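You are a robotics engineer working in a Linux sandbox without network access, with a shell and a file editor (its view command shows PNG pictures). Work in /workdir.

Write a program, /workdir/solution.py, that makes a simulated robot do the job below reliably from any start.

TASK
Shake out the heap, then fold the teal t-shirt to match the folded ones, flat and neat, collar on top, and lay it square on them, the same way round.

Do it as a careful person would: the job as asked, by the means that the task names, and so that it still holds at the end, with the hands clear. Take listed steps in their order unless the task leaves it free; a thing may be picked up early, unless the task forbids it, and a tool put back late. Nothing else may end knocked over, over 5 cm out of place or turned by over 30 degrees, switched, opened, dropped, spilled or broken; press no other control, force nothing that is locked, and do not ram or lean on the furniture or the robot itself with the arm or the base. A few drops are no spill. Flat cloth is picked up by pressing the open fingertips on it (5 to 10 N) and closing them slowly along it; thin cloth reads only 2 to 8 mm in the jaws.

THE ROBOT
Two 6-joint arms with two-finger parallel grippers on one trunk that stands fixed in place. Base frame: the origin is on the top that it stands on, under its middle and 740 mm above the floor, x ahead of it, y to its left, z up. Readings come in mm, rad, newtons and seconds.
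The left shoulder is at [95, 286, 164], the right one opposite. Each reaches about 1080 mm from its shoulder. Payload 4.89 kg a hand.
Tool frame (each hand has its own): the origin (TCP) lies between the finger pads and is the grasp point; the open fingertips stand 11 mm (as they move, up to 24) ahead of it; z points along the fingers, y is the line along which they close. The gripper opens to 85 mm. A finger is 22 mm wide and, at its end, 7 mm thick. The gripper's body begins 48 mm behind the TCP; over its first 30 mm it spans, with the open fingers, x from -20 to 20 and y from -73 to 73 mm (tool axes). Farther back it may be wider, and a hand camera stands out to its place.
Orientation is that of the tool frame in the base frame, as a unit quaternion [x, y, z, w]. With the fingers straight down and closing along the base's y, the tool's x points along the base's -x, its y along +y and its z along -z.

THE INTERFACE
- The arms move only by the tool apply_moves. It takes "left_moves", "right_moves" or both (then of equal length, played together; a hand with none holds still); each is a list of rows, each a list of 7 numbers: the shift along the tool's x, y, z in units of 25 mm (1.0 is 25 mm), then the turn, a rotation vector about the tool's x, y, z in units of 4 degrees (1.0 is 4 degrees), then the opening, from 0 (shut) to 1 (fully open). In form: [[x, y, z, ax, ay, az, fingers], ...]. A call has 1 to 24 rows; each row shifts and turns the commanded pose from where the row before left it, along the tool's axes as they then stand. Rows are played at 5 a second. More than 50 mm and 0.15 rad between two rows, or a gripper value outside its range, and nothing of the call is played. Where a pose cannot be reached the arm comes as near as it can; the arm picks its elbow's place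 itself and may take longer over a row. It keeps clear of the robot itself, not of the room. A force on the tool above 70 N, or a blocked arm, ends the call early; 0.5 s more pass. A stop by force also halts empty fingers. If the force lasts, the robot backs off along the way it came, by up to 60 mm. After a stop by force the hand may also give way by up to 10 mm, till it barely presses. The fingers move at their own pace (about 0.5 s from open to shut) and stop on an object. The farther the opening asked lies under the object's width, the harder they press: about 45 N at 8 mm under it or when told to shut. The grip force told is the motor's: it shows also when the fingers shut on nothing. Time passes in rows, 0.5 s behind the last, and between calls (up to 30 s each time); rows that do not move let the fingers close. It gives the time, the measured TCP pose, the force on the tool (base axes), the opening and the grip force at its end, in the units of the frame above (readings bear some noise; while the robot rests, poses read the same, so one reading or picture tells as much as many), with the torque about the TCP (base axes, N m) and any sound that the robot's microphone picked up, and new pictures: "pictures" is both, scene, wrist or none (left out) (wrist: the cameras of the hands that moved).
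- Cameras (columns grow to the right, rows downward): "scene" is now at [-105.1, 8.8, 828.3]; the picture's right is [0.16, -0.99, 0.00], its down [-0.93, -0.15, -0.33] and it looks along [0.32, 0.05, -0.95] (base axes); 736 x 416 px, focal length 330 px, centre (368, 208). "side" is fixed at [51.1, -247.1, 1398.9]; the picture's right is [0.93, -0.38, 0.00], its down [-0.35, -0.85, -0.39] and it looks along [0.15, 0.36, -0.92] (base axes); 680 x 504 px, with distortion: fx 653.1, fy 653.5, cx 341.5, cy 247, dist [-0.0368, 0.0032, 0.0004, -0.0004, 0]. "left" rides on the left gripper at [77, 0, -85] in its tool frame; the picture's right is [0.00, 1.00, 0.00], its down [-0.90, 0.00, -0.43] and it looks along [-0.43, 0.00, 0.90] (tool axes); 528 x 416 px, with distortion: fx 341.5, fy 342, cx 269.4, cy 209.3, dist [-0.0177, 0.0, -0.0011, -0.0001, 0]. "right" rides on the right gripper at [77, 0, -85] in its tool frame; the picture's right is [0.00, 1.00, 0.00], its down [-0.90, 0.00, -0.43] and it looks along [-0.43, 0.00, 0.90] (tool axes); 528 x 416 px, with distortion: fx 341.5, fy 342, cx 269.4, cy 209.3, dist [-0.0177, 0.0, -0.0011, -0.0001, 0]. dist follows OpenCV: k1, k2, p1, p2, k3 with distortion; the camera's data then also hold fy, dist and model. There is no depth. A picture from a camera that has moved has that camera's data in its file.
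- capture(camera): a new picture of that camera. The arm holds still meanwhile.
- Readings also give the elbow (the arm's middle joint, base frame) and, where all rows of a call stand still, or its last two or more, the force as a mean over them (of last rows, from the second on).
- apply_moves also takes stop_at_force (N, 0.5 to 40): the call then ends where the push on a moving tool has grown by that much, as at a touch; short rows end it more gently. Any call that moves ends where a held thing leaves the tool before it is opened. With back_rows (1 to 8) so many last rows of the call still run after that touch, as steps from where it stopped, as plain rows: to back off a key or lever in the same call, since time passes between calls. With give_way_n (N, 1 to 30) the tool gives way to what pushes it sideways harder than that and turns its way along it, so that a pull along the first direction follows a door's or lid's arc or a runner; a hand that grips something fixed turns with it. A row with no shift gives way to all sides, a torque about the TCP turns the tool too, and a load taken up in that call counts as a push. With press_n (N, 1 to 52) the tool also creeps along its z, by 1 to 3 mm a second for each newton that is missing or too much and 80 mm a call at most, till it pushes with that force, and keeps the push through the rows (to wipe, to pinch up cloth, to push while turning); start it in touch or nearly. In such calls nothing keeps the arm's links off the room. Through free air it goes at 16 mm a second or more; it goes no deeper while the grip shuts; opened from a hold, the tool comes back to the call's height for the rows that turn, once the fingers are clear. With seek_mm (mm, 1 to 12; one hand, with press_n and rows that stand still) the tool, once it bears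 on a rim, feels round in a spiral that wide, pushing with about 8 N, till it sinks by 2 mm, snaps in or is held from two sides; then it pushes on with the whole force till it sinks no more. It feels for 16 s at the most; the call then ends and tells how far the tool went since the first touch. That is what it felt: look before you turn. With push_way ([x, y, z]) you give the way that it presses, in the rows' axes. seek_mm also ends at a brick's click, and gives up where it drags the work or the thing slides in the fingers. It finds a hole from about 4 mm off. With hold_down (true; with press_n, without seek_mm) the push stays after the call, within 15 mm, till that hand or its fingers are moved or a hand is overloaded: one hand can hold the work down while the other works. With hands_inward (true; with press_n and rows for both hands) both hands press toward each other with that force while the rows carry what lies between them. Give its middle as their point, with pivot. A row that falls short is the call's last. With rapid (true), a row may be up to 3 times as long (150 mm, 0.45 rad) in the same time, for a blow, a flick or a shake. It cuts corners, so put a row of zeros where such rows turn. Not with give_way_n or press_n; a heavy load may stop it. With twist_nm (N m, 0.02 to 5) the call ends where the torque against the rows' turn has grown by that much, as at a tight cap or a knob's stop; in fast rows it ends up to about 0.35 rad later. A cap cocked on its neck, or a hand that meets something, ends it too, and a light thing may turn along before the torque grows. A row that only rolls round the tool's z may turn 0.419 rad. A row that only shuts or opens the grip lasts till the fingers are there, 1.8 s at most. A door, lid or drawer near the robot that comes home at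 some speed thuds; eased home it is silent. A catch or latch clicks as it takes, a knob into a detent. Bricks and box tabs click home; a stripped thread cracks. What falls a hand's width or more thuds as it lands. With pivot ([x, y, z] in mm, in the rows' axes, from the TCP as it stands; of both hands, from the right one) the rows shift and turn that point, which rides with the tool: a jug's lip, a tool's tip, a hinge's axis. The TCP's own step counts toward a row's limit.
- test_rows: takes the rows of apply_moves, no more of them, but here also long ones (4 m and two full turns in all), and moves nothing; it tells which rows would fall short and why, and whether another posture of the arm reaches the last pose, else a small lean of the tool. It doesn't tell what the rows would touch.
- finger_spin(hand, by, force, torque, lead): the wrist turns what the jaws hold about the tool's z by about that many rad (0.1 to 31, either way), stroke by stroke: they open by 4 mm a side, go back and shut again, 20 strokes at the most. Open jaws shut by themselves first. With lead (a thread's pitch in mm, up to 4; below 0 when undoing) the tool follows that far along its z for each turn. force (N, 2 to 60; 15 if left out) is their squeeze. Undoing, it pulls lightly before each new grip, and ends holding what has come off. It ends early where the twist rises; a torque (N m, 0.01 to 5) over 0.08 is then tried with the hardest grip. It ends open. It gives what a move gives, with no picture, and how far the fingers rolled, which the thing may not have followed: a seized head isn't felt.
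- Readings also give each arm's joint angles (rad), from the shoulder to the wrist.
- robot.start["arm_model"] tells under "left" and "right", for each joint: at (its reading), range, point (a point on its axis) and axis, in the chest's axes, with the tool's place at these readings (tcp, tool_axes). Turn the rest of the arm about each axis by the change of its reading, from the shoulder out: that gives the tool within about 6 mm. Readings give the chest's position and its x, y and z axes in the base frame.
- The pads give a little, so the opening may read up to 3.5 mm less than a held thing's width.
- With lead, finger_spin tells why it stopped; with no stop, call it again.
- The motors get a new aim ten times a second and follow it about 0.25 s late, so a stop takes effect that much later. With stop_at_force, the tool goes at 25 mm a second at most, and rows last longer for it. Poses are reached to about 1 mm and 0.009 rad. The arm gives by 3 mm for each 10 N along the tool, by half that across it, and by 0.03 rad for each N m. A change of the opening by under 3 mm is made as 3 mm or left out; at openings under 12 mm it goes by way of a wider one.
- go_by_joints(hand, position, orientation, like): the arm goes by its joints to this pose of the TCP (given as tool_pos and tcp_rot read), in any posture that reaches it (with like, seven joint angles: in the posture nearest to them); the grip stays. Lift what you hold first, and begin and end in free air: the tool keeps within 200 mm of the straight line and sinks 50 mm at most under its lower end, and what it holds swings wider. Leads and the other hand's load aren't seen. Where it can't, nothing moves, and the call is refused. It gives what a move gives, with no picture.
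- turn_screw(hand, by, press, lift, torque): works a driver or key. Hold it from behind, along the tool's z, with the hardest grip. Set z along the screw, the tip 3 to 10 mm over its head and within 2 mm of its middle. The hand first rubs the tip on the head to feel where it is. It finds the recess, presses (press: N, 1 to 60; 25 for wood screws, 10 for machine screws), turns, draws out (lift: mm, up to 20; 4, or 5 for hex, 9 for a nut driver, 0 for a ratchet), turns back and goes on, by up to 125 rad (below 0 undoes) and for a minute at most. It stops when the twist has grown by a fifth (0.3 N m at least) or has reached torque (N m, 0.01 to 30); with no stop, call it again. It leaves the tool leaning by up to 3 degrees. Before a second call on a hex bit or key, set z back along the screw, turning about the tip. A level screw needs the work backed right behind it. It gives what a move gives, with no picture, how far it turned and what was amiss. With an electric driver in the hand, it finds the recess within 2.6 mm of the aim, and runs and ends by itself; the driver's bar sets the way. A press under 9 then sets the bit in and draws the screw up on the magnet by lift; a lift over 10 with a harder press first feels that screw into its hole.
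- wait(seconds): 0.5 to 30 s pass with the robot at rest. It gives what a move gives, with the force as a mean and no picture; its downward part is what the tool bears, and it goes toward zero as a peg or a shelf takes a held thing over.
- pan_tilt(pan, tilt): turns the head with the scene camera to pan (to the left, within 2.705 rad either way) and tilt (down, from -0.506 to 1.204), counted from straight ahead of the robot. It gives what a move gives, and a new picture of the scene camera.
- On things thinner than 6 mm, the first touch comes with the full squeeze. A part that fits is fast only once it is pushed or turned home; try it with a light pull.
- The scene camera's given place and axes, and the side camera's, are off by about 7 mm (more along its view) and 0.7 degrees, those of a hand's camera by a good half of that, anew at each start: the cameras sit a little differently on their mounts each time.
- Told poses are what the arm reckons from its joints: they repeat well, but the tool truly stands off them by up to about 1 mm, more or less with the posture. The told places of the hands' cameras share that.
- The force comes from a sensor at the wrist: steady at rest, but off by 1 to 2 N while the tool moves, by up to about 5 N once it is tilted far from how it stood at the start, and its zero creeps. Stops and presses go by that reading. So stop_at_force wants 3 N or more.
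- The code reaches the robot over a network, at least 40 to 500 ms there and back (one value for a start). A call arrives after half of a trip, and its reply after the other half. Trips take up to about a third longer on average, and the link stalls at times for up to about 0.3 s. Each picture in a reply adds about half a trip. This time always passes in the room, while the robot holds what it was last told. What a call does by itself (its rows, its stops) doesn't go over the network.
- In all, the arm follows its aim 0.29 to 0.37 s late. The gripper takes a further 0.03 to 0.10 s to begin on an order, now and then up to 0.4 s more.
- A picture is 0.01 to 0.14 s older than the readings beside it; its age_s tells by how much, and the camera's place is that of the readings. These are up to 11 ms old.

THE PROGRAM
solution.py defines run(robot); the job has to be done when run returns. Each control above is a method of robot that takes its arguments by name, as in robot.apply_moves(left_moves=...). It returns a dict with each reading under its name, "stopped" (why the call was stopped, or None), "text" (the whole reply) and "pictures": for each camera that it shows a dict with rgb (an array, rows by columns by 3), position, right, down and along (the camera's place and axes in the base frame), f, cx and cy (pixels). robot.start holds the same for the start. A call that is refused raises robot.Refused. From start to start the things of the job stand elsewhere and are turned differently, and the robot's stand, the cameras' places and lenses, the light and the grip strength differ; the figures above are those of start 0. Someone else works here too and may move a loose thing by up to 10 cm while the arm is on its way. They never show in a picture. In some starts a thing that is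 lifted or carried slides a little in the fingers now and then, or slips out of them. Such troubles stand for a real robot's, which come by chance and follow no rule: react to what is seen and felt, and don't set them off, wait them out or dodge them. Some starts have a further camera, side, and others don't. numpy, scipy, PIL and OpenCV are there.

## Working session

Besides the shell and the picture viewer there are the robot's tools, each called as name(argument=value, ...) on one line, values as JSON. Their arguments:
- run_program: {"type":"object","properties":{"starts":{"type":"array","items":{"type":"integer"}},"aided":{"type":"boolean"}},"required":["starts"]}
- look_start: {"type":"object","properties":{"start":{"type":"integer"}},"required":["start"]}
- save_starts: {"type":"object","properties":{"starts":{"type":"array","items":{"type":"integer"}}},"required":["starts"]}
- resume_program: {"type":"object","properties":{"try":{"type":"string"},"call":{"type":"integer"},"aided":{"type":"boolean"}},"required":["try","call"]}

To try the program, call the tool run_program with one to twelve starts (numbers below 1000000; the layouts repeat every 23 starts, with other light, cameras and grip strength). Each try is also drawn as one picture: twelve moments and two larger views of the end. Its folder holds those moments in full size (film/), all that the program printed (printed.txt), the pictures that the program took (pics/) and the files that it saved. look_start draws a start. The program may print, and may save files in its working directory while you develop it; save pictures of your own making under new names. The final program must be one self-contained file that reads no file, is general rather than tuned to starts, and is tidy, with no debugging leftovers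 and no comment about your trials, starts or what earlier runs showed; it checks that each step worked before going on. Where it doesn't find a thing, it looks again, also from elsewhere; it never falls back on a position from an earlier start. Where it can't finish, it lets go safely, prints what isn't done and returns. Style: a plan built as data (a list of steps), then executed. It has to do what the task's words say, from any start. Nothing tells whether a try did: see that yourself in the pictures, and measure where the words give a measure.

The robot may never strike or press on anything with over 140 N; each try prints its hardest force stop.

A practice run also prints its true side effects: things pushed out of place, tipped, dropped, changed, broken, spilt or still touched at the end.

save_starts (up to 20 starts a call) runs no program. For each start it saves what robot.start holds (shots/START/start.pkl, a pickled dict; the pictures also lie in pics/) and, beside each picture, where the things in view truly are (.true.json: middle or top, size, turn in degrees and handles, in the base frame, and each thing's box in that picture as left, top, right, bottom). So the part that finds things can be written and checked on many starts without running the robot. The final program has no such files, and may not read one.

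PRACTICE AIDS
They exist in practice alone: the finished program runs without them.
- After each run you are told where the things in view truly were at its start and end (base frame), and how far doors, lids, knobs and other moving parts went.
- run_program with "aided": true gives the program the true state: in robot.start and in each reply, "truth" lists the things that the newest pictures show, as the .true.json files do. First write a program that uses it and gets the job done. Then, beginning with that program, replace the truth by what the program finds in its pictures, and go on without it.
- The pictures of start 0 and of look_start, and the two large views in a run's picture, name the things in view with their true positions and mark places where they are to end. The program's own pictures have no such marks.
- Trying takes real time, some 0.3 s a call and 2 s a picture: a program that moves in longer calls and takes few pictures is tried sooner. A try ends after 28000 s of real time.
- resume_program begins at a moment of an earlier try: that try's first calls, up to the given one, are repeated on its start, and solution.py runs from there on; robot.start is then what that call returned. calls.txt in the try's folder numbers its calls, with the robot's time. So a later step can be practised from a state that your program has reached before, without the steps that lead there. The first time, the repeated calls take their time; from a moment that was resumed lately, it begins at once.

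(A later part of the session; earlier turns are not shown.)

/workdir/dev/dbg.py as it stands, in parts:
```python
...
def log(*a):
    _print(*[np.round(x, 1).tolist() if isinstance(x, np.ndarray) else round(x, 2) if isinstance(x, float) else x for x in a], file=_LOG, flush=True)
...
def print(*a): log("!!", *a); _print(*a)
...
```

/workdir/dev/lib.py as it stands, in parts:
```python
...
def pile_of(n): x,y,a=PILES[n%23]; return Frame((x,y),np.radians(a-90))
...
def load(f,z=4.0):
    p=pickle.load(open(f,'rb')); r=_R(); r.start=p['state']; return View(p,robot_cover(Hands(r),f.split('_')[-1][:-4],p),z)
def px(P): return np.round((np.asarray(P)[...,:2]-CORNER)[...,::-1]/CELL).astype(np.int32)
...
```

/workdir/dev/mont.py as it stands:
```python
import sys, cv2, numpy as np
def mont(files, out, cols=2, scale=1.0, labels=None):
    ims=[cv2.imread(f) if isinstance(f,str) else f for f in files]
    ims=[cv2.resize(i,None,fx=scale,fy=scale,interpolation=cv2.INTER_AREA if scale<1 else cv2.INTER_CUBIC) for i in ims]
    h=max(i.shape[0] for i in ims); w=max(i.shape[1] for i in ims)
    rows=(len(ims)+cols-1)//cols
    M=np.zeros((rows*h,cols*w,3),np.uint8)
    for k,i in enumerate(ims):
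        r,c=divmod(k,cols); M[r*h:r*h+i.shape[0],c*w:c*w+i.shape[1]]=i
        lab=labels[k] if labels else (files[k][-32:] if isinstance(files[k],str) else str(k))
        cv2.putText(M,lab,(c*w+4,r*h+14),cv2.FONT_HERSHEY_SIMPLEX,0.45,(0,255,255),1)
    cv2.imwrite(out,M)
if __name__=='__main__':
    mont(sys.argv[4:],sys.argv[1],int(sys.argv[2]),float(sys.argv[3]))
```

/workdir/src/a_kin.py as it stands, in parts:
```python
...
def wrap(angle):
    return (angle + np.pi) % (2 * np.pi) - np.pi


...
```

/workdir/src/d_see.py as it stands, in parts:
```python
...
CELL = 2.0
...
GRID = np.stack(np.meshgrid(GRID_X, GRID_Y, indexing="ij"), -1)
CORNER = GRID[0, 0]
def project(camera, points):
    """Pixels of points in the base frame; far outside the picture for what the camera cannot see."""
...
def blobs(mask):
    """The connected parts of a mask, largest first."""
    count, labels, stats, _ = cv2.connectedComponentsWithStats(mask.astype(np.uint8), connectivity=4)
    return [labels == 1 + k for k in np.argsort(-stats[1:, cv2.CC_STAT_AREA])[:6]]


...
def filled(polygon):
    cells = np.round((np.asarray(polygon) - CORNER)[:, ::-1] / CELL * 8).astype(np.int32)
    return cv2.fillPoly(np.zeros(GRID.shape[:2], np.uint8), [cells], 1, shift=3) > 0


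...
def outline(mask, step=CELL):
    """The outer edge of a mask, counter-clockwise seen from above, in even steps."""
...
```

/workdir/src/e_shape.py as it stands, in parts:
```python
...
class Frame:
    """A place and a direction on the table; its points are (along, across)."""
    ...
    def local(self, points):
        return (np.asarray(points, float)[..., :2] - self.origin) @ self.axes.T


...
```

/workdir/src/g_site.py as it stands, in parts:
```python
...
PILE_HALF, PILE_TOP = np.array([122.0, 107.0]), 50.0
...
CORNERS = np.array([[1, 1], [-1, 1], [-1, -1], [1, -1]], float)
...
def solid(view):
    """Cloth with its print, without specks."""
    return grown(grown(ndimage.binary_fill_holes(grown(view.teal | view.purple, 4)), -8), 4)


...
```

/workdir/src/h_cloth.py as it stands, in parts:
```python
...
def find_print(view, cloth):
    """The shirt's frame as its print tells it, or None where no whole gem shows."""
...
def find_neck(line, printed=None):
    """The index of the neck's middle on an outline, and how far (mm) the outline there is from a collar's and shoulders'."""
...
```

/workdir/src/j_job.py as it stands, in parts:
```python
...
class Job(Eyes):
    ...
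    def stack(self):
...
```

run_program(starts=[92,93,94,95,96,97,98,101,103,104,105,106], aided=true)

```text
start 92: the program ran to its end; ended at 521 s after 208 calls; force stops 0; side effects: none; picture: runs/017_start92/film.png
truly, at the start (base frame, mm): teal t-shirt middle [158.0, 30.0, 30.0], its own corners (two of the hem, then the upper outer ends) [[140.0, 109.0, 2.0], [128.0, 27.0, 5.0], [77.0, 1.0, 1.0], [211.0, 121.0, 1.0]], the middle of its top edge [184.0, -68.0, 9.0], 18% lying open; folded teal t-shirt middle [539.0, 343.0, 40.0], turned 25.0 degrees; folded teal t-shirt middle [531.0, 348.0, 19.0], turned 22.0 degrees; shirt display board middle [534.0, 346.0, 5.0], turned 24.0 degrees
truly, at the end (base frame, mm): teal t-shirt middle [337.0, 24.0, 8.0], its own corners (two of the hem, then the upper outer ends) [[113.0, 184.0, 2.0], [379.0, 272.0, 16.0], [535.0, 81.0, 10.0], [150.0, -145.0, 1.0]], the middle of its top edge [372.0, -109.0, 2.0], 75% lying open; folded teal t-shirt middle [539.0, 343.0, 40.0], turned 25.0 degrees; folded teal t-shirt middle [531.0, 348.0, 19.0], turned 22.0 degrees; shirt display board middle [534.0, 346.0, 5.0], turned 24.0 degrees
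lay it face down: the shoulders do not show
lay it face down: no room for the arms on this way
lay it face down: the shoulders do not show
lay it face down: the shoulders do not show
lay it face down: the shoulders do not show
lay it face down: the shoulders do not show
lay it face down: the shoulders do not show
lay it face down: the shoulders do not show
check that it lies flat: too little of the shirt is seen
lay it face down: the shoulders do not show
lay it face down: the shoulders do not show
lay it face down: the shoulders do not show
lay it face down: the shoulders do not show
lay it face down: the shoulders do not show
Not done: check that it lies flat; fold the right side in; fold the left side in; fold it in half; lay it on the pile; check it on the pile

start 93: the program ran to its end; ended at 317 s after 131 calls; force stops 0; side effects: none; picture: runs/017_start93/film.png
truly, at the start (base frame, mm): teal t-shirt middle [210.0, -130.0, 30.0], its own corners (two of the hem, then the upper outer ends) [[132.0, -111.0, 2.0], [200.0, -159.0, 5.0], [201.0, -216.0, 1.0], [152.0, -42.0, 1.0]], the middle of its top edge [310.0, -151.0, 9.0], 18% lying open; folded teal t-shirt middle [312.0, 255.0, 40.0], turned 102.0 degrees; folded teal t-shirt middle [301.0, 242.0, 19.0], turned 99.0 degrees
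truly, at the end (base frame, mm): teal t-shirt middle [305.0, 249.0, 60.0], its own corners (two of the hem, then the upper outer ends) [[253.0, 159.0, 58.0], [218.0, 361.0, 8.0], [212.0, 293.0, 58.0], [265.0, 226.0, 66.0]], the middle of its top edge [195.0, 183.0, 26.0], 34% lying open; folded teal t-shirt middle [312.0, 255.0, 40.0], turned 102.0 degrees; folded teal t-shirt middle [301.0, 242.0, 19.0], turned 99.0 degrees; shirt display board middle [307.0, 251.0, 5.0], turned 101.0 degrees
lay it face down: the shoulders do not show
check that it lies flat: too little of the shirt is seen
lay it face down: the shoulders do not show
check that it lies flat: the shirt does not lie flat and face down
lay it face down: the shoulders do not show

start 94: the program ran to its end; ended at 523 s after 203 calls; force stops 1, the hardest at 83 N; side effects: none; picture: runs/017_start94/film.png
truly, at the start (base frame, mm): teal t-shirt middle [210.0, 12.0, 30.0], its own corners (two of the hem, then the upper outer ends) [[155.0, 72.0, 2.0], [185.0, -6.0, 5.0], [154.0, -53.0, 1.0], [211.0, 117.0, 1.0]], the middle of its top edge [280.0, -61.0, 9.0], 17% lying open; folded teal t-shirt middle [428.0, 331.0, 40.0], turned 32.0 degrees; folded teal t-shirt middle [423.0, 339.0, 19.0], turned 29.0 degrees; shirt display board middle [423.0, 334.0, 5.0], turned 31.0 degrees
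truly, at the end (base frame, mm): teal t-shirt middle [213.0, 7.0, 13.0], its own corners (two of the hem, then the upper outer ends) [[370.0, -202.0, -16.0], [291.0, 25.0, 1.0], [187.0, 210.0, 9.0], [228.0, -62.0, 1.0]], the middle of its top edge [68.0, 108.0, 2.0], 44% lying open; folded teal t-shirt middle [428.0, 331.0, 40.0], turned 32.0 degrees; folded teal t-shirt middle [423.0, 339.0, 19.0], turned 29.0 degrees; shirt display board middle [423.0, 334.0, 5.0], turned 31.0 degrees
lay it face down: the shoulders do not show
check that it lies flat: too little of the shirt is seen
lay it face down: the shoulders do not show
shake out the shirt: the cloth is not in the fingers
lay it face down: the shoulders do not show
lay it face down: the shoulders do not show
lay it face down: the shoulders do not show
lay it face down: the shoulders do not show
lay it face down: the shoulders do not show
lay it face down: the shoulders do not show
lay it face down: the shoulders do not show
lay it face down: the shoulders do not show
check that it lies flat: the shirt does not lie flat and face down
lay it face down: the shoulders do not show
Not done: lay it face down; check that it lies flat; fold the right side in; fold the left side in; fold it in half; lay it on the pile; check it on the pile

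start 95: the program ran to its end; ended at 530 s after 211 calls; force stops 0; side effects: none; picture: runs/017_start95/film.png
truly, at the start (base frame, mm): teal t-shirt middle [217.0, 40.0, 30.0], its own corners (two of the hem, then the upper outer ends) [[176.0, 109.0, 2.0], [189.0, 27.0, 5.0], [148.0, -13.0, 1.0], [240.0, 142.0, 1.0]], the middle of its top edge [270.0, -47.0, 9.0], 18% lying open; folded teal t-shirt middle [432.0, 304.0, 40.0], turned 36.0 degrees; folded teal t-shirt middle [429.0, 314.0, 19.0], turned 34.0 degrees; shirt display board middle [427.0, 307.0, 5.0], turned 35.0 degrees
truly, at the end (base frame, mm): teal t-shirt middle [175.0, -17.0, 18.0], its own corners (two of the hem, then the upper outer ends) [[51.0, 152.0, 2.0], [117.0, 99.0, 30.0], [278.0, -96.0, 23.0], [267.0, -84.0, 1.0]], the middle of its top edge [224.0, -161.0, 35.0], 31% lying open; folded teal t-shirt middle [432.0, 304.0, 40.0], turned 36.0 degrees; folded teal t-shirt middle [429.0, 314.0, 19.0], turned 34.0 degrees; shirt display board middle [427.0, 307.0, 5.0], turned 35.0 degrees
lay it face down: the shoulders do not show
lay it face down: the shoulders do not show
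lay it face down: the shoulders do not show
lay it face down: the shoulders do not show
lay it face down: the shoulders do not show
lay it face down: the shoulders do not show
lay it face down: the shoulders do not show
check that it lies flat: too little of the shirt is seen
lay it face down: the shoulders do not show
lay it face down: the shoulders do not show
lay it face down: the shoulders do not show
lay it face down: the shoulders do not show
lay it face down: the shoulders do not show
lay it face down: the shoulders do not show
lay it face down: the shoulders do not show
lay it face down: the shoulders do not show
Not done: lay it face down; check that it lies flat; fold the right side in; fold the left side in; fold it in half; lay it on the pile; check it on the pile

start 96: the program ran to its end; ended at 256 s after 115 calls; force stops 0; side effects: none; picture: runs/017_start96/film.png
truly, at the start (base frame, mm): teal t-shirt middle [288.0, -119.0, 30.0], its own corners (two of the hem, then the upper outer ends) [[207.0, -111.0, 2.0], [281.0, -150.0, 5.0], [289.0, -206.0, 1.0], [219.0, -40.0, 1.0]], the middle of its top edge [389.0, -128.0, 9.0], 18% lying open; folded teal t-shirt middle [279.0, 285.0, 40.0], turned 88.0 degrees; folded teal t-shirt middle [270.0, 284.0, 19.0], turned 85.0 degrees; shirt display board middle [274.0, 282.0, 5.0], turned 86.0 degrees
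truly, at the end (base frame, mm): teal t-shirt middle [267.0, 284.0, 64.0], its own corners (two of the hem, then the upper outer ends) [[216.0, 173.0, 15.0], [214.0, 395.0, 35.0], [253.0, 363.0, 62.0], [203.0, 255.0, 63.0]], the middle of its top edge [184.0, 299.0, 52.0], 32% lying open; folded teal t-shirt middle [279.0, 285.0, 40.0], turned 88.0 degrees; folded teal t-shirt middle [270.0, 284.0, 19.0], turned 85.0 degrees; shirt display board middle [274.0, 282.0, 5.0], turned 86.0 degrees
lay it face down: the shoulders do not show
check that it lies flat: the shirt does not lie flat and face down
lay it face down: the shoulders do not show
lay it on the pile: the cloth is not in the fingers

start 97: the program ran to its end; ended at 485 s after 179 calls; force stops 0; side effects: fair tee is still touched; picture: runs/017_start97/film.png
truly, at the start (base frame, mm): teal t-shirt middle [189.0, -55.0, 30.0], its own corners (two of the hem, then the upper outer ends) [[114.0, -27.0, 2.0], [175.0, -82.0, 5.0], [169.0, -139.0, 1.0], [143.0, 40.0, 1.0]], the middle of its top edge [285.0, -89.0, 9.0], 18% lying open; folded teal t-shirt middle [193.0, 215.0, 40.0], turned 87.0 degrees; folded teal t-shirt middle [184.0, 215.0, 19.0], turned 85.0 degrees; shirt display board middle [188.0, 213.0, 5.0], turned 86.0 degrees
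truly, at the end (base frame, mm): teal t-shirt middle [193.0, 217.0, 63.0], its own corners (two of the hem, then the upper outer ends) [[127.0, 162.0, 57.0], [149.0, 341.0, 27.0], [105.0, 280.0, 51.0], [169.0, 141.0, 67.0]], the middle of its top edge [62.0, 187.0, 38.0], 32% lying open
lay it face down: the shoulders do not show
lay it face down: the shoulders do not show
lay it face down: the shoulders do not show
check that it lies flat: the shirt does not lie flat and face down
lay it face down: the shoulders do not show
check that it lies flat: the shirt does not lie flat and face down
lay it face down: the shoulders do not show
check that it lies flat: the shirt does not lie flat and face down
lay it face down: the shoulders cannot be taken

start 98: the program ran to its end; ended at 524 s after 195 calls; force stops 0; side effects: none; picture: runs/017_start98/film.png
truly, at the start (base frame, mm): teal t-shirt middle [234.0, 190.0, 30.0], its own corners (two of the hem, then the upper outer ends) [[313.0, 179.0, 2.0], [241.0, 220.0, 5.0], [235.0, 277.0, 1.0], [299.0, 108.0, 1.0]], the middle of its top edge [132.0, 203.0, 9.0], 18% lying open
truly, at the end (base frame, mm): teal t-shirt middle [424.0, 265.0, 11.0], its own corners (two of the hem, then the upper outer ends) [[538.0, 290.0, 4.0], [476.0, 379.0, 14.0], [413.0, 301.0, 26.0], [413.0, 300.0, 13.0]], the middle of its top edge [532.0, 333.0, 3.0], 29% lying open
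lay it face down: the shoulders do not show
lay it face down: an arm fell short
lay it face down: the shoulders do not show
lay it face down: the shoulders do not show
lay it face down: the shoulders do not show
lay it face down: the shoulders do not show
shake out the shirt: the cloth is not in the fingers
lay it face down: the shoulders do not show
check that it lies flat: the shirt does not lie flat and face down
lay it face down: the shoulders do not show
lay it on the pile: the cloth is not in the fingers
Not done: lay it on the pile; check it on the pile

start 101: the program ran to its end; ended at 522 s after 180 calls; force stops 0; side effects: none; picture: runs/017_start101/film.png
truly, at the start (base frame, mm): teal t-shirt middle [174.0, -65.0, 30.0], its own corners (two of the hem, then the upper outer ends) [[165.0, 15.0, 2.0], [143.0, -64.0, 5.0], [90.0, -84.0, 1.0], [237.0, 19.0, 1.0]], the middle of its top edge [186.0, -166.0, 9.0], 18% lying open; folded teal t-shirt middle [520.0, 280.0, 40.0], turned 58.0 degrees; folded teal t-shirt middle [504.0, 279.0, 19.0], turned 56.0 degrees; shirt display board middle [514.0, 281.0, 5.0], turned 57.0 degrees
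truly, at the end (base frame, mm): teal t-shirt middle [210.0, 39.0, 22.0], its own corners (two of the hem, then the upper outer ends) [[242.0, 20.0, 2.0], [317.0, 155.0, 35.0], [251.0, 171.0, 28.0], [84.0, 5.0, 2.0]], the middle of its top edge [206.0, 19.0, 12.0], 24% lying open; folded teal t-shirt middle [520.0, 280.0, 40.0], turned 58.0 degrees; folded teal t-shirt middle [504.0, 279.0, 19.0], turned 56.0 degrees; shirt display board middle [514.0, 281.0, 5.0], turned 57.0 degrees
lay it face down: the shoulders do not show
lay it face down: the shoulders do not show
lay it face down: no room for the arms on this way
lay it face down: the shoulders do not show
lay it face down: the shoulders do not show
shake out the shirt: the arms have no room to spread the shirt
lay it face down: the shoulders do not show
lay it face down: the shoulders do not show
lay it face down: the shoulders do not show
lay it face down: the shoulders do not show
lay it face down: the shoulders do not show
lay it face down: the shoulders do not show
lay it face down: the shoulders do not show
Not done: lay it face down; check that it lies flat; fold the right side in; fold the left side in; fold it in half; lay it on the pile; check it on the pile

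start 103: the program ran to its end; ended at 308 s after 118 calls; force stops 0; side effects: none; picture: runs/017_start103/film.png
truly, at the start (base frame, mm): teal t-shirt middle [256.0, 0.0, 30.0], its own corners (two of the hem, then the upper outer ends) [[185.0, 40.0, 2.0], [237.0, -25.0, 5.0], [222.0, -80.0, 1.0], [224.0, 101.0, 1.0]], the middle of its top edge [345.0, -49.0, 9.0], 18% lying open; folded teal t-shirt middle [391.0, 395.0, 40.0], turned 98.0 degrees
truly, at the end (base frame, mm): teal t-shirt middle [392.0, 398.0, 64.0], its own corners (two of the hem, then the upper outer ends) [[320.0, 315.0, 56.0], [319.0, 470.0, 66.0], [345.0, 372.0, 56.0], [342.0, 415.0, 68.0]], the middle of its top edge [260.0, 379.0, 36.0], 31% lying open; folded teal t-shirt middle [391.0, 395.0, 40.0], turned 98.0 degrees; folded teal t-shirt middle [379.0, 385.0, 19.0], turned 95.0 degrees; shirt display board middle [386.0, 392.0, 5.0], turned 97.0 degrees
lay it face down: the shoulders do not show
check that it lies flat: too little of the shirt is seen
lay it face down: the shoulders do not show
check that it lies flat: too little of the shirt is seen

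start 104: the program ran to its end; ended at 505 s after 207 calls; force stops 0; side effects: none; picture: runs/017_start104/film.png
truly, at the start (base frame, mm): teal t-shirt middle [372.0, -120.0, 30.0], its own corners (two of the hem, then the upper outer ends) [[292.0, -129.0, 2.0], [372.0, -151.0, 5.0], [392.0, -204.0, 1.0], [288.0, -57.0, 1.0]], the middle of its top edge [473.0, -107.0, 9.0], 18% lying open; folded teal t-shirt middle [320.0, 317.0, 40.0], turned 77.0 degrees; folded teal t-shirt middle [310.0, 319.0, 19.0], turned 75.0 degrees; shirt display board middle [314.0, 315.0, 5.0], turned 76.0 degrees
truly, at the end (base frame, mm): teal t-shirt middle [284.0, 30.0, 8.0], its own corners (two of the hem, then the upper outer ends) [[90.0, -103.0, 21.0], [160.0, 101.0, 7.0], [430.0, 157.0, 15.0], [390.0, -202.0, 4.0]], the middle of its top edge [504.0, 41.0, 2.0], 71% lying open; folded teal t-shirt middle [320.0, 317.0, 40.0], turned 77.0 degrees; folded teal t-shirt middle [310.0, 319.0, 19.0], turned 75.0 degrees; shirt display board middle [314.0, 315.0, 5.0], turned 76.0 degrees
lay it face down: the shoulders do not show
lay it face down: the shoulders do not show
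lay it face down: the shoulders do not show
lay it face down: the shoulders do not show
lay it face down: the shoulders do not show
lay it face down: the shoulders do not show
lay it face down: the shoulders do not show
lay it face down: the shoulders do not show
lay it face down: the shoulders do not show
lay it face down: the shoulders do not show
lay it face down: the shoulders do not show
lay it face down: the shoulders do not show
lay it face down: the shoulders cannot be taken
lay it face down: the shoulders do not show
lay it face down: the shoulders do not show
Not done: lay it face down; check that it lies flat; fold the right side in; fold the left side in; fold it in half; lay it on the pile; check it on the pile

start 105: the program ran to its end; ended at 504 s after 207 calls; force stops 0; side effects: none; picture: runs/017_start105/film.png
truly, at the start (base frame, mm): teal t-shirt middle [256.0, -49.0, 30.0], its own corners (two of the hem, then the upper outer ends) [[182.0, -17.0, 2.0], [241.0, -75.0, 5.0], [232.0, -132.0, 1.0], [214.0, 48.0, 1.0]], the middle of its top edge [351.0, -87.0, 9.0], 18% lying open; folded teal t-shirt middle [359.0, 317.0, 40.0], turned 79.0 degrees; folded teal t-shirt middle [350.0, 320.0, 19.0], turned 76.0 degrees
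truly, at the end (base frame, mm): teal t-shirt middle [253.0, -38.0, 9.0], its own corners (two of the hem, then the upper outer ends) [[113.0, -171.0, 26.0], [259.0, -253.0, 4.0], [474.0, -89.0, 1.0], [106.0, 113.0, 30.0]], the middle of its top edge [321.0, 147.0, 2.0], 66% lying open; folded teal t-shirt middle [361.0, 338.0, 40.0], turned 91.0 degrees; folded teal t-shirt middle [350.0, 321.0, 19.0], turned 76.0 degrees; shirt display board middle [353.0, 315.0, 5.0], turned 77.0 degrees
lay it face down: the shoulders do not show
shake out the shirt: the cloth is not in the fingers
lay it face down: the shoulders do not show
lay it face down: the shoulders do not show
lay it face down: the shoulders do not show
lay it face down: the shoulders do not show
lay it face down: the shoulders do not show
lay it face down: the shoulders do not show
lay it face down: the shoulders do not show
lay it face down: the shoulders do not show
lay it face down: the shoulders do not show
lay it face down: the shoulders do not show
check that it lies flat: too little of the shirt is seen
lay it face down: the shoulders do not show
lay it face down: the shoulders do not show
Not done: lay it face down; check that it lies flat; fold the right side in; fold the left side in; fold it in half; lay it on the pile; check it on the pile

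start 106: the program ran to its end; ended at 259 s after 93 calls; force stops 0; side effects: none; picture: runs/017_start106/film.png
truly, at the start (base frame, mm): teal t-shirt middle [288.0, -47.0, 30.0], its own corners (two of the hem, then the upper outer ends) [[209.0, -37.0, 2.0], [281.0, -77.0, 5.0], [287.0, -134.0, 1.0], [222.0, 34.0, 1.0]], the middle of its top edge [390.0, -59.0, 9.0], 18% lying open; folded teal t-shirt middle [311.0, 369.0, 40.0], turned 66.0 degrees; folded teal t-shirt middle [301.0, 365.0, 19.0], turned 64.0 degrees; shirt display board middle [305.0, 369.0, 5.0], turned 65.0 degrees
truly, at the end (base frame, mm): teal t-shirt middle [306.0, 378.0, 62.0], its own corners (two of the hem, then the upper outer ends) [[217.0, 346.0, 64.0], [288.0, 518.0, 9.0], [289.0, 414.0, 63.0], [264.0, 382.0, 64.0]], the middle of its top edge [199.0, 428.0, 28.0], 32% lying open; folded teal t-shirt middle [311.0, 369.0, 40.0], turned 66.0 degrees; folded teal t-shirt middle [301.0, 365.0, 19.0], turned 64.0 degrees; shirt display board middle [305.0, 369.0, 5.0], turned 65.0 degrees
lay it face down: the shoulders do not show
lay it face down: the shoulders do not show
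```

```bash
cd /workdir; export OMP_NUM_THREADS=1; cat /tmp/t4.txt; ROW=1 HALF=280 python3 dev/v2.py 8 0.85 'see<(check_flat|fold|stack)|check_stack' 017_start93 017_start96 017_start97 017_start98 017_start103 017_start106; cp dev/a.png dev/b.png
```

```text
0 lane 25 [258  82] bed -55 [258  64] 3+13s
1 lane 0 [ 264 -140] bed -25 [ 258 -188] 2+8s
2 lane 35 [198  28] bed -45 [282  58] 3+20s
3 lane 30 [180  -8] bed -45 [270  64] 2+18s
4 lane -20 [306 -68] bed -10 [348 -74] 2+9s
5 lane -15 [270 -98] bed -15 [ 294 -152] 2+11s
6 lane 0 [372  46] bed 35 [324 202] 3+25s
7 lane 30 [162 -26] bed -65 [252  40] 3+12s
8 lane -40 [252  40] bed -55 [276  46] 15+79s
9 lane -45 [246  28] bed -55 [264  52] 24+30s
10 lane -40 [156 -38] bed None 3+21s
11 lane -5 [330  -2] bed 0 [354 -20] 3+10s
12 lane -20 [354 -32] bed -15 [372 -56] 3+12s
13 lane -5 [282 -50] bed -10 [ 300 -128] 3+13s
14 lane -5 [366 -20] bed -5 [372 -26] 3+11s
15 lane -35 [156 -32] bed -55 [264  34] 2+22s
16 lane -10 [330 -26] bed -10 [366 -44] 3+10s
17 lane -40 [150 -50] bed -60 [240  46] 2+19s
18 lane 0 [294  34] bed -10 [ 300 -128] 3+18s
19 lane 35 [162 -26] bed -60 [258  40] 3+7s
20 lane -5 [354  -8] bed 0 [366 -26] 3+10s
21 lane 0 [330 -38] bed -5 [354 -62] 3+12s
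22 lane 5 [348  64] bed 40 [300 220] 3+21s
```

View /workdir/dev/b.png

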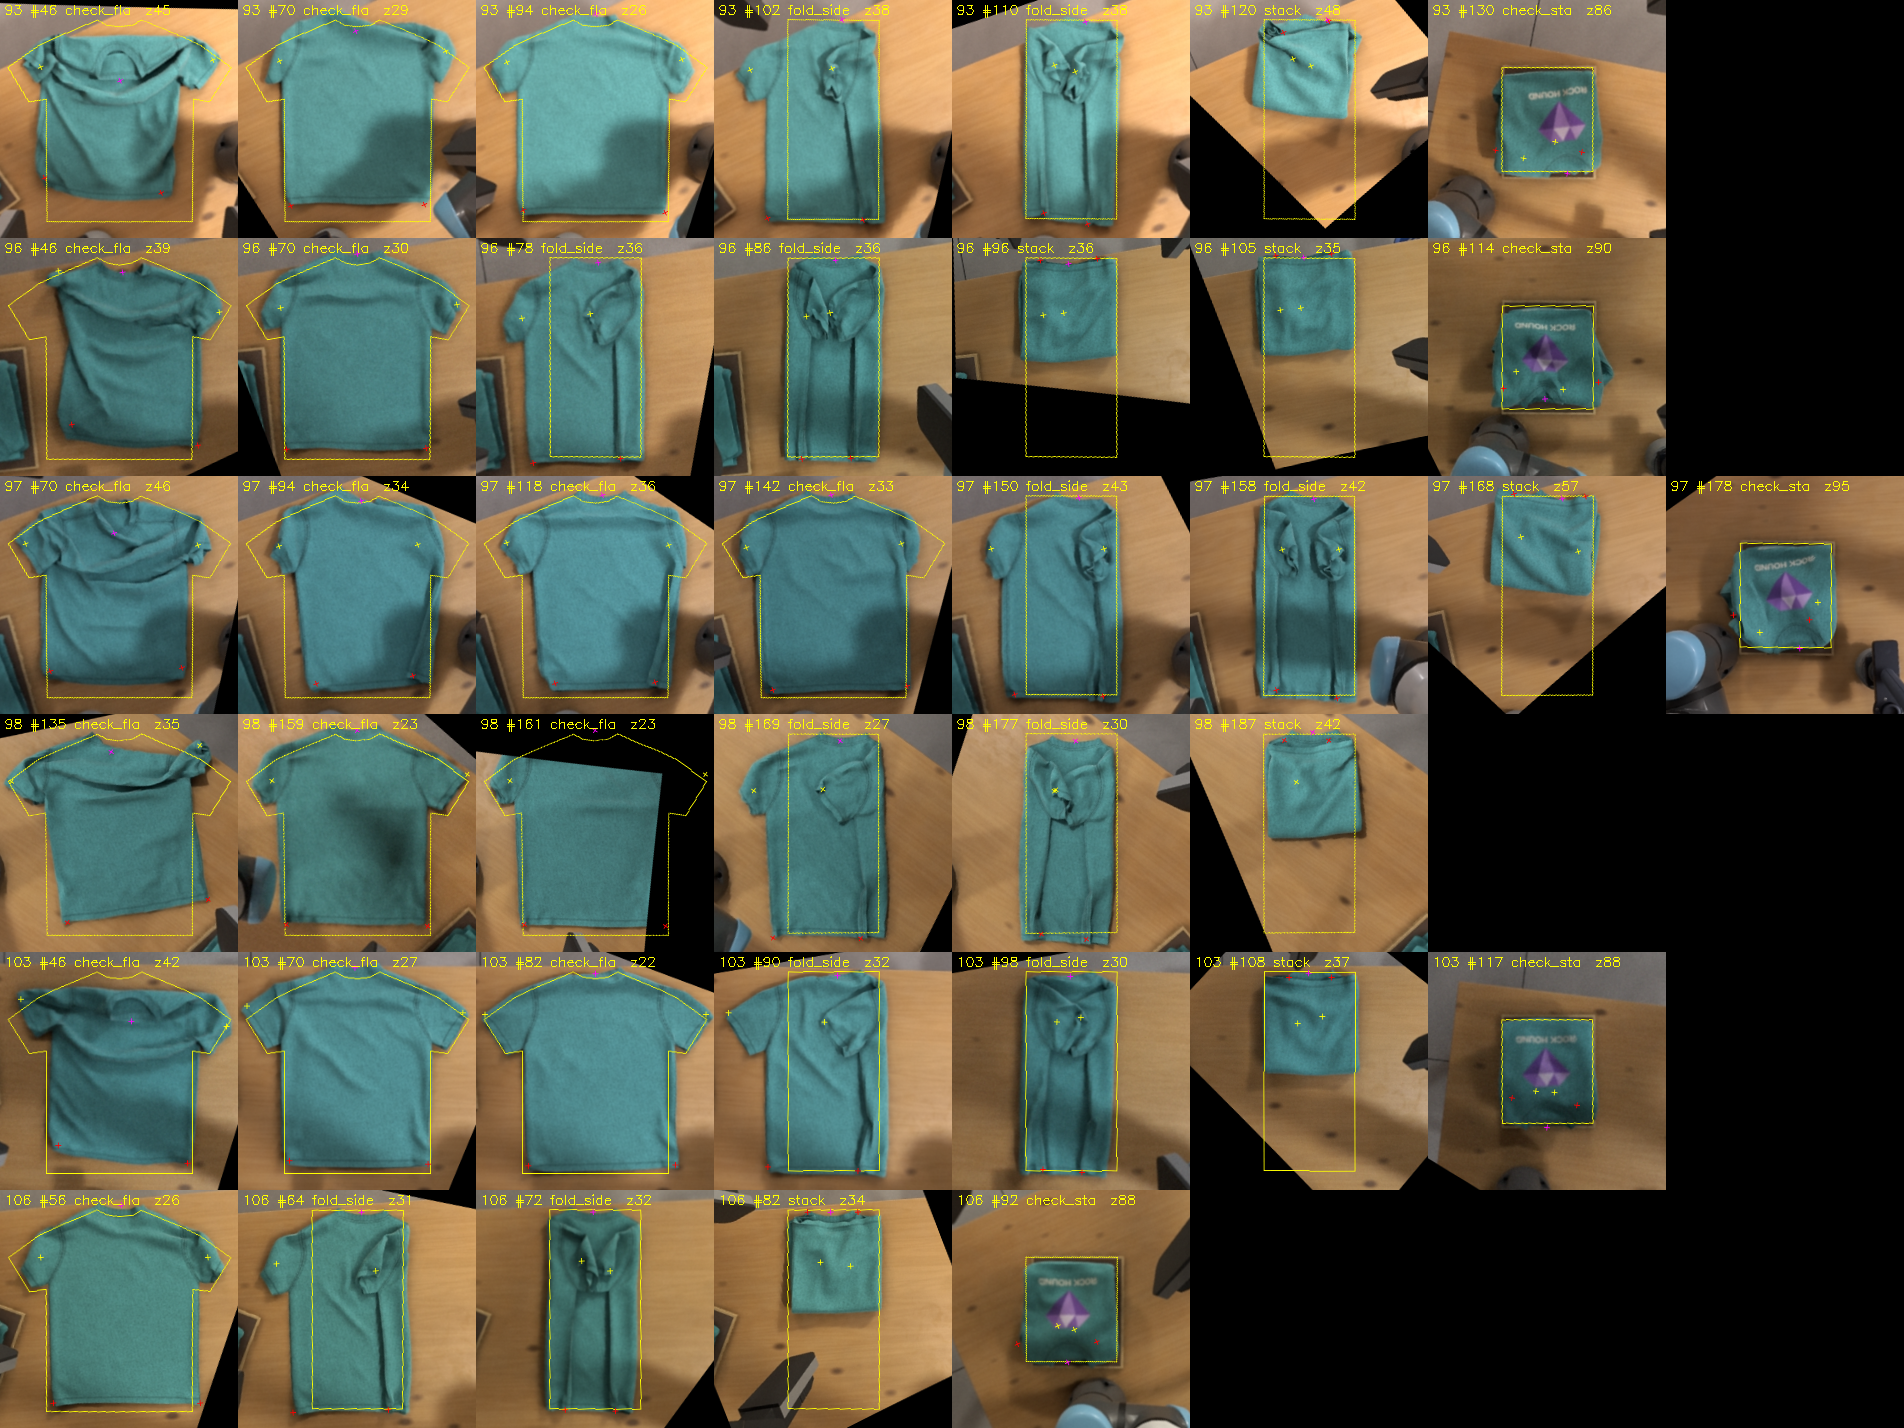

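```bash
cd /workdir; export OMP_NUM_THREADS=1; ROW=1 HALF=170 python3 dev/v2.py 5 2.2 'see<(stack)|check_stack|measure_pile<stack' 017_start93 017_start96 017_start97 017_start103 017_start106; cat > /tmp/q7.py <<'E'
exec(open('/workdir/dev/lib.py').read())
import os
ims=[];labs=[]
for n in (93,96,97,103,106):
    fs=[f for f in sorted(glob.glob(f'/workdir/runs/017_start{n}/p[0-9]*.pkl'))]
    f=fs[-1]; p=pickle.load(open(f,'rb')); G=pile_of(n); v=load(f,70.); im=v.rgb[...,::-1].copy(); 
    a=np.arange(180,-180,-1.); c=((G(np.stack(np.meshgrid(a,a,indexing='ij'),-1))-CORNER)/CELL).astype(np.float32)
    P=G(np.stack(np.meshgrid(a,a,indexing='ij'),-1)); pix=project(p,np.dstack([P,np.full(P.shape[:2],65.)])).astype(np.float32)
    im=cv2.remap(p['rgb'][...,::-1],pix,None,cv2.INTER_CUBIC); cv2.rectangle(im,(180-107,180-122),(180+107,180+122),(0,255,255),1)
    T=p['state']['truth']; t=[t for t in (T if isinstance(T,list) else T['things']) if t['name']=='teal t-shirt'][0]
    print(n,{k:v for k,v in t.items() if k not in('box',)}); print('   local',[np.r_[G.local(np.array(c)),c[2]].round().tolist() for c in t['own_corners']+[t['neck']]], 'meas',np.round(G.local(np.array(p['pile'][:2]))), np.degrees(wrap(p['pile'][2]-G.angle)).round(1))
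    ims.append(im); labs.append(str(n))
mont(ims,'/workdir/dev/a.png',5,1,labs)
E
python3 /tmp/q7.py; grep -h -E 'pinch|fit_box' runs/017_start{93,96,97,98,103,106}/log.txt | grep -E 'fit_box|stack|fold_half' | grep -E 'fit_box| w[0-9]\.' | cut -c1-170
```

```text
93 {'name': 'teal t-shirt', 'centre': [305.0, 249.0, 60.0], 'corners': [[438.0, 167.0, 64.0], [391.0, 382.0, 53.0], [165.0, 351.0, 36.0], [223.0, 106.0, 22.0]], 'top_z': 86.0, 'own_corners': [[253.0, 159.0, 58.0], [218.0, 361.0, 8.0], [212.0, 293.0, 58.0], [265.0, 226.0, 66.0]], 'lies_open': 0.34, 'neck': [195.0, 183.0, 26.0]}
   local [[-78.0, -82.0, 58.0], [-70.0, 123.0, 8.0], [-90.0, 58.0, 58.0], [-52.0, -19.0, 66.0], [-129.0, -46.0, 26.0]] meas [ 0. -1.] -1.1
96 {'name': 'teal t-shirt', 'centre': [267.0, 284.0, 64.0], 'corners': [[385.0, 380.0, 67.0], [170.0, 424.0, 59.0], [156.0, 167.0, 54.0], [375.0, 177.0, 71.0]], 'top_z': 90.0, 'own_corners': [[216.0, 173.0, 15.0], [214.0, 395.0, 35.0], [253.0, 363.0, 62.0], [203.0, 255.0, 63.0]], 'lies_open': 0.32, 'neck': [184.0, 299.0, 52.0]}
   local [[-59.0, -114.0, 15.0], [-69.0, 108.0, 35.0], [-29.0, 77.0, 62.0], [-75.0, -33.0, 63.0], [-95.0, 11.0, 52.0]] meas [2. 4.] -1.2
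97 {'name': 'teal t-shirt', 'centre': [193.0, 217.0, 64.0], 'corners': [[298.0, 103.0, 68.0], [288.0, 330.0, 50.0], [79.0, 305.0, 67.0], [80.0, 112.0, 58.0]], 'top_z': 95.0, 'own_corners': [[127.0, 162.0, 57.0], [149.0, 341.0, 27.0], [105.0, 280.0, 52.0], [169.0, 141.0, 67.0]], 'lies_open': 0.32, 'neck': [62.0, 187.0, 38.0]}
   local [[-63.0, -56.0, 57.0], [-51.0, 124.0, 27.0], [-91.0, 60.0, 52.0], [-20.0, -75.0, 67.0], [-129.0, -35.0, 38.0]] meas [-5.  0.] 0.2
103 {'name': 'teal t-shirt', 'centre': [392.0, 398.0, 64.0], 'corners': [[512.0, 305.0, 69.0], [491.0, 513.0, 71.0], [259.0, 492.0, 45.0], [286.0, 270.0, 53.0]], 'top_z': 88.0, 'own_corners': [[320.0, 315.0, 56.0], [319.0, 470.0, 66.0], [345.0, 372.0, 56.0], [342.0, 415.0, 68.0]], 'lies_open': 0.31, 'neck': [260.0, 379.0, 36.0]}
   local [[-81.0, -69.0, 56.0], [-61.0, 84.0, 66.0], [-49.0, -16.0, 56.0], [-46.0, 27.0, 68.0], [-132.0, 2.0, 36.0]] meas [ 0. -1.] -1.5
106 {'name': 'teal t-shirt', 'centre': [306.0, 378.0, 62.0], 'corners': [[446.0, 410.0, 63.0], [242.0, 528.0, 39.0], [157.0, 320.0, 44.0], [359.0, 235.0, 69.0]], 'top_z': 88.0, 'own_corners': [[217.0, 346.0, 64.0], [288.0, 518.0, 9.0], [289.0, 414.0, 63.0], [264.0, 382.0, 64.0]], 'lies_open': 0.32, 'neck': [199.0, 428.0, 28.0]}
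   local [[-77.0, -59.0, 64.0], [-82.0, 127.0, 9.0], [-38.0, 32.0, 63.0], [-48.0, -7.0, 64.0], [-126.0, 8.0, 28.0]] meas [-1. -1.] -0.3
     fit_box [ 274. -183.] -23 size [463. 216.] out 10 in -16
#113 t=278.9 real=2195 cpu=35  pinch<fold_half | l [112, -22, 11] F[1.0, -1.6, 5.9] w3.9 | r [29, -169, 7] F[0.3, -0.3, 6.1] w3.6
     fit_box [ 392. -222.] -31 size [218. 223.] out 10 in -20
#123 t=298.5 real=2351 cpu=37  pinch<stack | l [348, -103, 13] F[-0.7, 0.8, 6.3] w3.9 | r [266, -239, 16] F[0.0, 0.4, 5.9] w5.6
     fit_box [362. -63.] -10 size [472. 221.] out 10 in -16
#89 t=203.6 real=1591 cpu=22  pinch<fold_half | l [154, 62, 6] F[1.6, -0.7, 7.6] w4.0 | r [126, -105, 6] F[1.8, -1.5, 6.5] w4.0
     fit_box [471. -75.] -9 size [229. 225.] out 7 in -8
#99 t=223.2 real=1777 cpu=24  pinch<stack | l [382, 20, 13] F[-1.1, 0.3, 5.6] w0.8 | r [355, -137, 11] F[-0.9, -0.2, 5.6] w2.0
     fit_box [488. -77.] -7 size [227. 227.] out 5 in -9
#108 t=239.1 real=1893 cpu=26  pinch<stack | l [394, 15, 12] F[-0.8, -0.3, 5.6] w1.2 | r [375, -143, 12] F[0.7, -0.6, 6.9] w2.0
     fit_box [ 286. -162.] -16 size [469. 229.] out 14 in -18
#161 t=435.4 real=2849 cpu=42  pinch<fold_half | l [100, -14, 10] F[-2.5, -2.4, 11.6] w5.2 | r [38, -184, 7] F[1.1, 0.4, 7.1] w2.8
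     fit_box [ 407. -190.] -22 size [220. 243.] out 9 in -10
#171 t=461.4 real=2985 cpu=44  pinch<stack | l [344, -78, 11] F[0.9, 1.9, 7.4] w3.8 | r [285, -226, 17] F[-0.2, 0.1, 5.9] w7.7
     fit_box [331. 205.] 35 size [467. 213.] out 9 in -13
#180 t=489.3 real=3690 cpu=50  pinch<fold_half | l [101, 144, 8] F[1.7, 1.7, 9.4] w3.7 | r [194, 8, 6] F[0.6, 0.2, 8.1] w3.7
     fit_box [428. 265.] 39 size [235. 214.] out 10 in -13
#190 t=512.5 real=3794 cpu=52  pinch<stack | l [393, 138, 18] F[1.9, -2.8, 5.3] w1.5 | r [294, 266, 13] F[0.0, -1.4, 6.5] w0.0
     fit_box [339. -31.] -0 size [462. 212.] out 12 in -10
#101 t=267.0 real=1870 cpu=26  pinch<fold_half | l [116, 50, 7] F[1.5, 0.4, 6.8] w3.8 | r [116, -112, 6] F[1.1, -0.5, 5.9] w2.9
     fit_box [450. -35.] 0 size [229. 219.] out 8 in -7
#111 t=289.1 real=2023 cpu=27  pinch<stack | l [346, 44, 14] F[-0.5, -0.1, 4.9] w4.5 | r [345, -115, 15] F[0.1, 0.6, 6.3] w6.1
     fit_box [383. -39.] -4 size [461. 209.] out 9 in -14
#75 t=211.2 real=1516 cpu=25  pinch<fold_half | l [168, 55, 6] F[1.1, -0.3, 5.9] w4.0 | r [155, -104, 6] F[-0.4, 0.6, 6.7] w3.5
     fit_box [490. -51.] -3 size [225. 212.] out 9 in -8
#85 t=237.4 real=1701 cpu=28  pinch<stack | l [392, 32, 14] F[-1.4, 0.3, 6.9] w4.0 | r [385, -126, 17] F[0.1, 0.9, 5.6] w4.0
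```

View /workdir/dev/a.png

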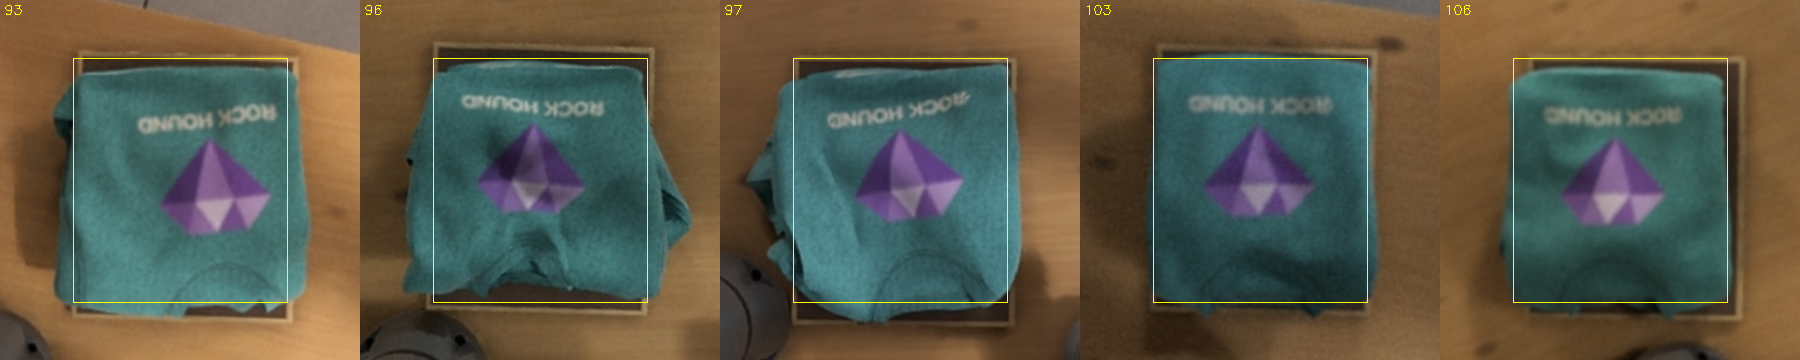

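View /workdir/runs/017_start106/film.png

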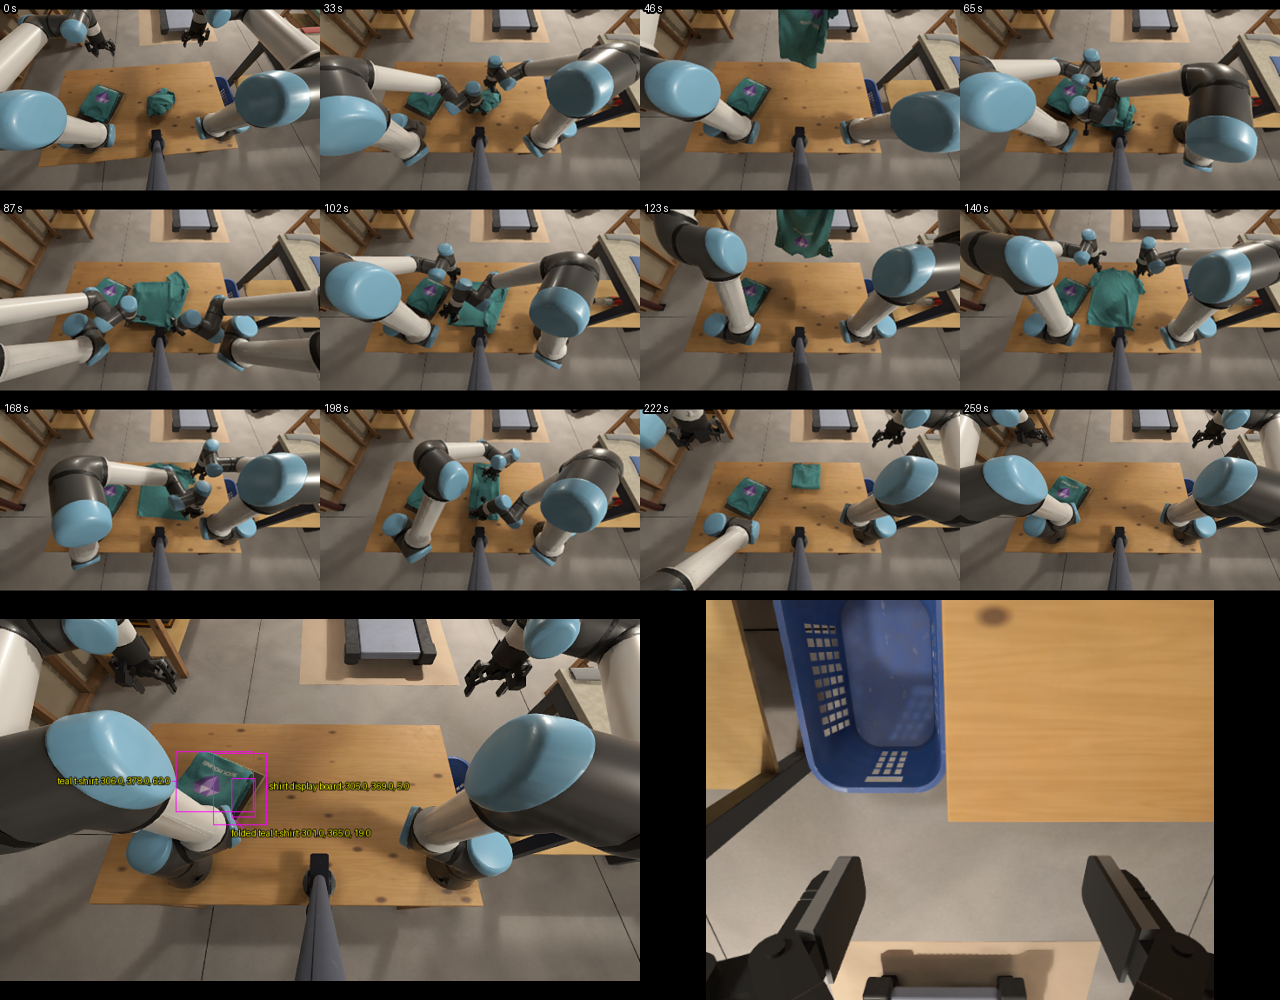

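```bash
cd /workdir; export OMP_NUM_THREADS=1; cat > dev/v3.py <<'E'
# usage: v3.py cols scale rundirs... : each look at the loose shirt with the grips then taken
exec(open('/workdir/dev/lib.py').read())
import os,re
cols,scale=int(sys.argv[1]),float(sys.argv[2]); ims=[];labs=[]; HALF=int(os.environ.get('HALF',300)); SKIP=int(os.environ.get('SKIP',0))
def fr(t): return None if t is None else Frame(t[:2],t[2])
for pat in sys.argv[3:]:
  for d in sorted(glob.glob(pat if pat[0]=='/' else '/workdir/runs/'+pat),key=lambda d:(d.split('start')[0],int(d.split('start')[1]))):
    n0=len(ims); log=open(d+'/log.txt').read().splitlines(); shots=[]; cur=None
    for l in log:
        m=re.match(r'#(\d+) t=([\d.]+) real=\d+ cpu=\d+ (\w*) (\S*)(.*)',l)
        if not m: continue
        if m[3] in('left','right') and re.search('see<(shake|lay_flat|check_flat)',m[4]):
            if cur is None or cur['grips'] or cur['n']<int(m[1])-2: cur=dict(n=int(m[1]),cam=m[3],grips=[],by='',t=m[2]); shots.append(cur)
        elif cur and re.match('pinch<',m[4]):
            for h,x,y,z,w in re.findall(r'\| (\w) \[(-?\d+), (-?\d+), (-?\d+)\] F\[.*?\] w([\d.]+)',m[5]):
                if float(w)<25 and int(z)<60 and re.search('shake|lay_flat',m[4]): cur['grips'].append((h,int(x),int(y),float(w))); cur['by']=m[4].split('<')[-1]
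    for s in shots[SKIP:SKIP+cols]:
        f=d+'/p%03d_%s.pkl'%(s['n'],s['cam']); p=pickle.load(open(f,'rb')); F={k:fr(v) for k,v in p['frames'].items()}; pile=fr(p['pile'])
        v=load(f,4.); im=v.rgb[...,::-1].copy(); m=blobs(solid(v)&~filled(pile(CORNERS*(PILE_HALF+20))))[0]; L=outline(m); pr=find_print(v,m); i,sc=find_neck(L,pr); lab=f'{"P" if pr else "-"}{sc:.1f}'
        cv2.circle(im,tuple(px(L[i]).tolist()),3,(255,255,255),-1)
        for h,x,y,w in s['grips']: cv2.circle(im,tuple(px([x,y]).tolist()),8,(0,255,0) if h=='l' else (0,140,255),2 if w>1 else 1)
        T=p['state'].get('truth') or []
        for t in (T if isinstance(T,list) else T['things']):
            if t['name']=='teal t-shirt':
                for j,P in enumerate(t['own_corners']+[t['neck']]): cv2.drawMarker(im,tuple(px(P).tolist()),[(0,0,255),(0,0,255),(0,255,255),(0,255,255),(255,0,255)][j],cv2.MARKER_CROSS,11,2)
        C=Frame((GRID[m].min(0)+GRID[m].max(0))/2,0)
        a=np.arange(HALF,-HALF,-2/scale); c=((C(np.stack(np.meshgrid(a,a,indexing='ij'),-1))-CORNER)/CELL).astype(np.float32)
        ims.append(cv2.remap(im,c[...,1],c[...,0],cv2.INTER_AREA)); labs.append(d.split('start')[1]+'#%d %s %s'%(s['n'],s['by'][:3],lab))
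    while len(ims)%cols: ims.append(np.zeros((9,9,3),np.uint8)); labs.append('')
mont(ims,'/workdir/dev/a.png',cols,1,labs)
E
python3 dev/v3.py 9 0.72 017_start9[2458] 017_start10[145]
```

```text
(no output)
```

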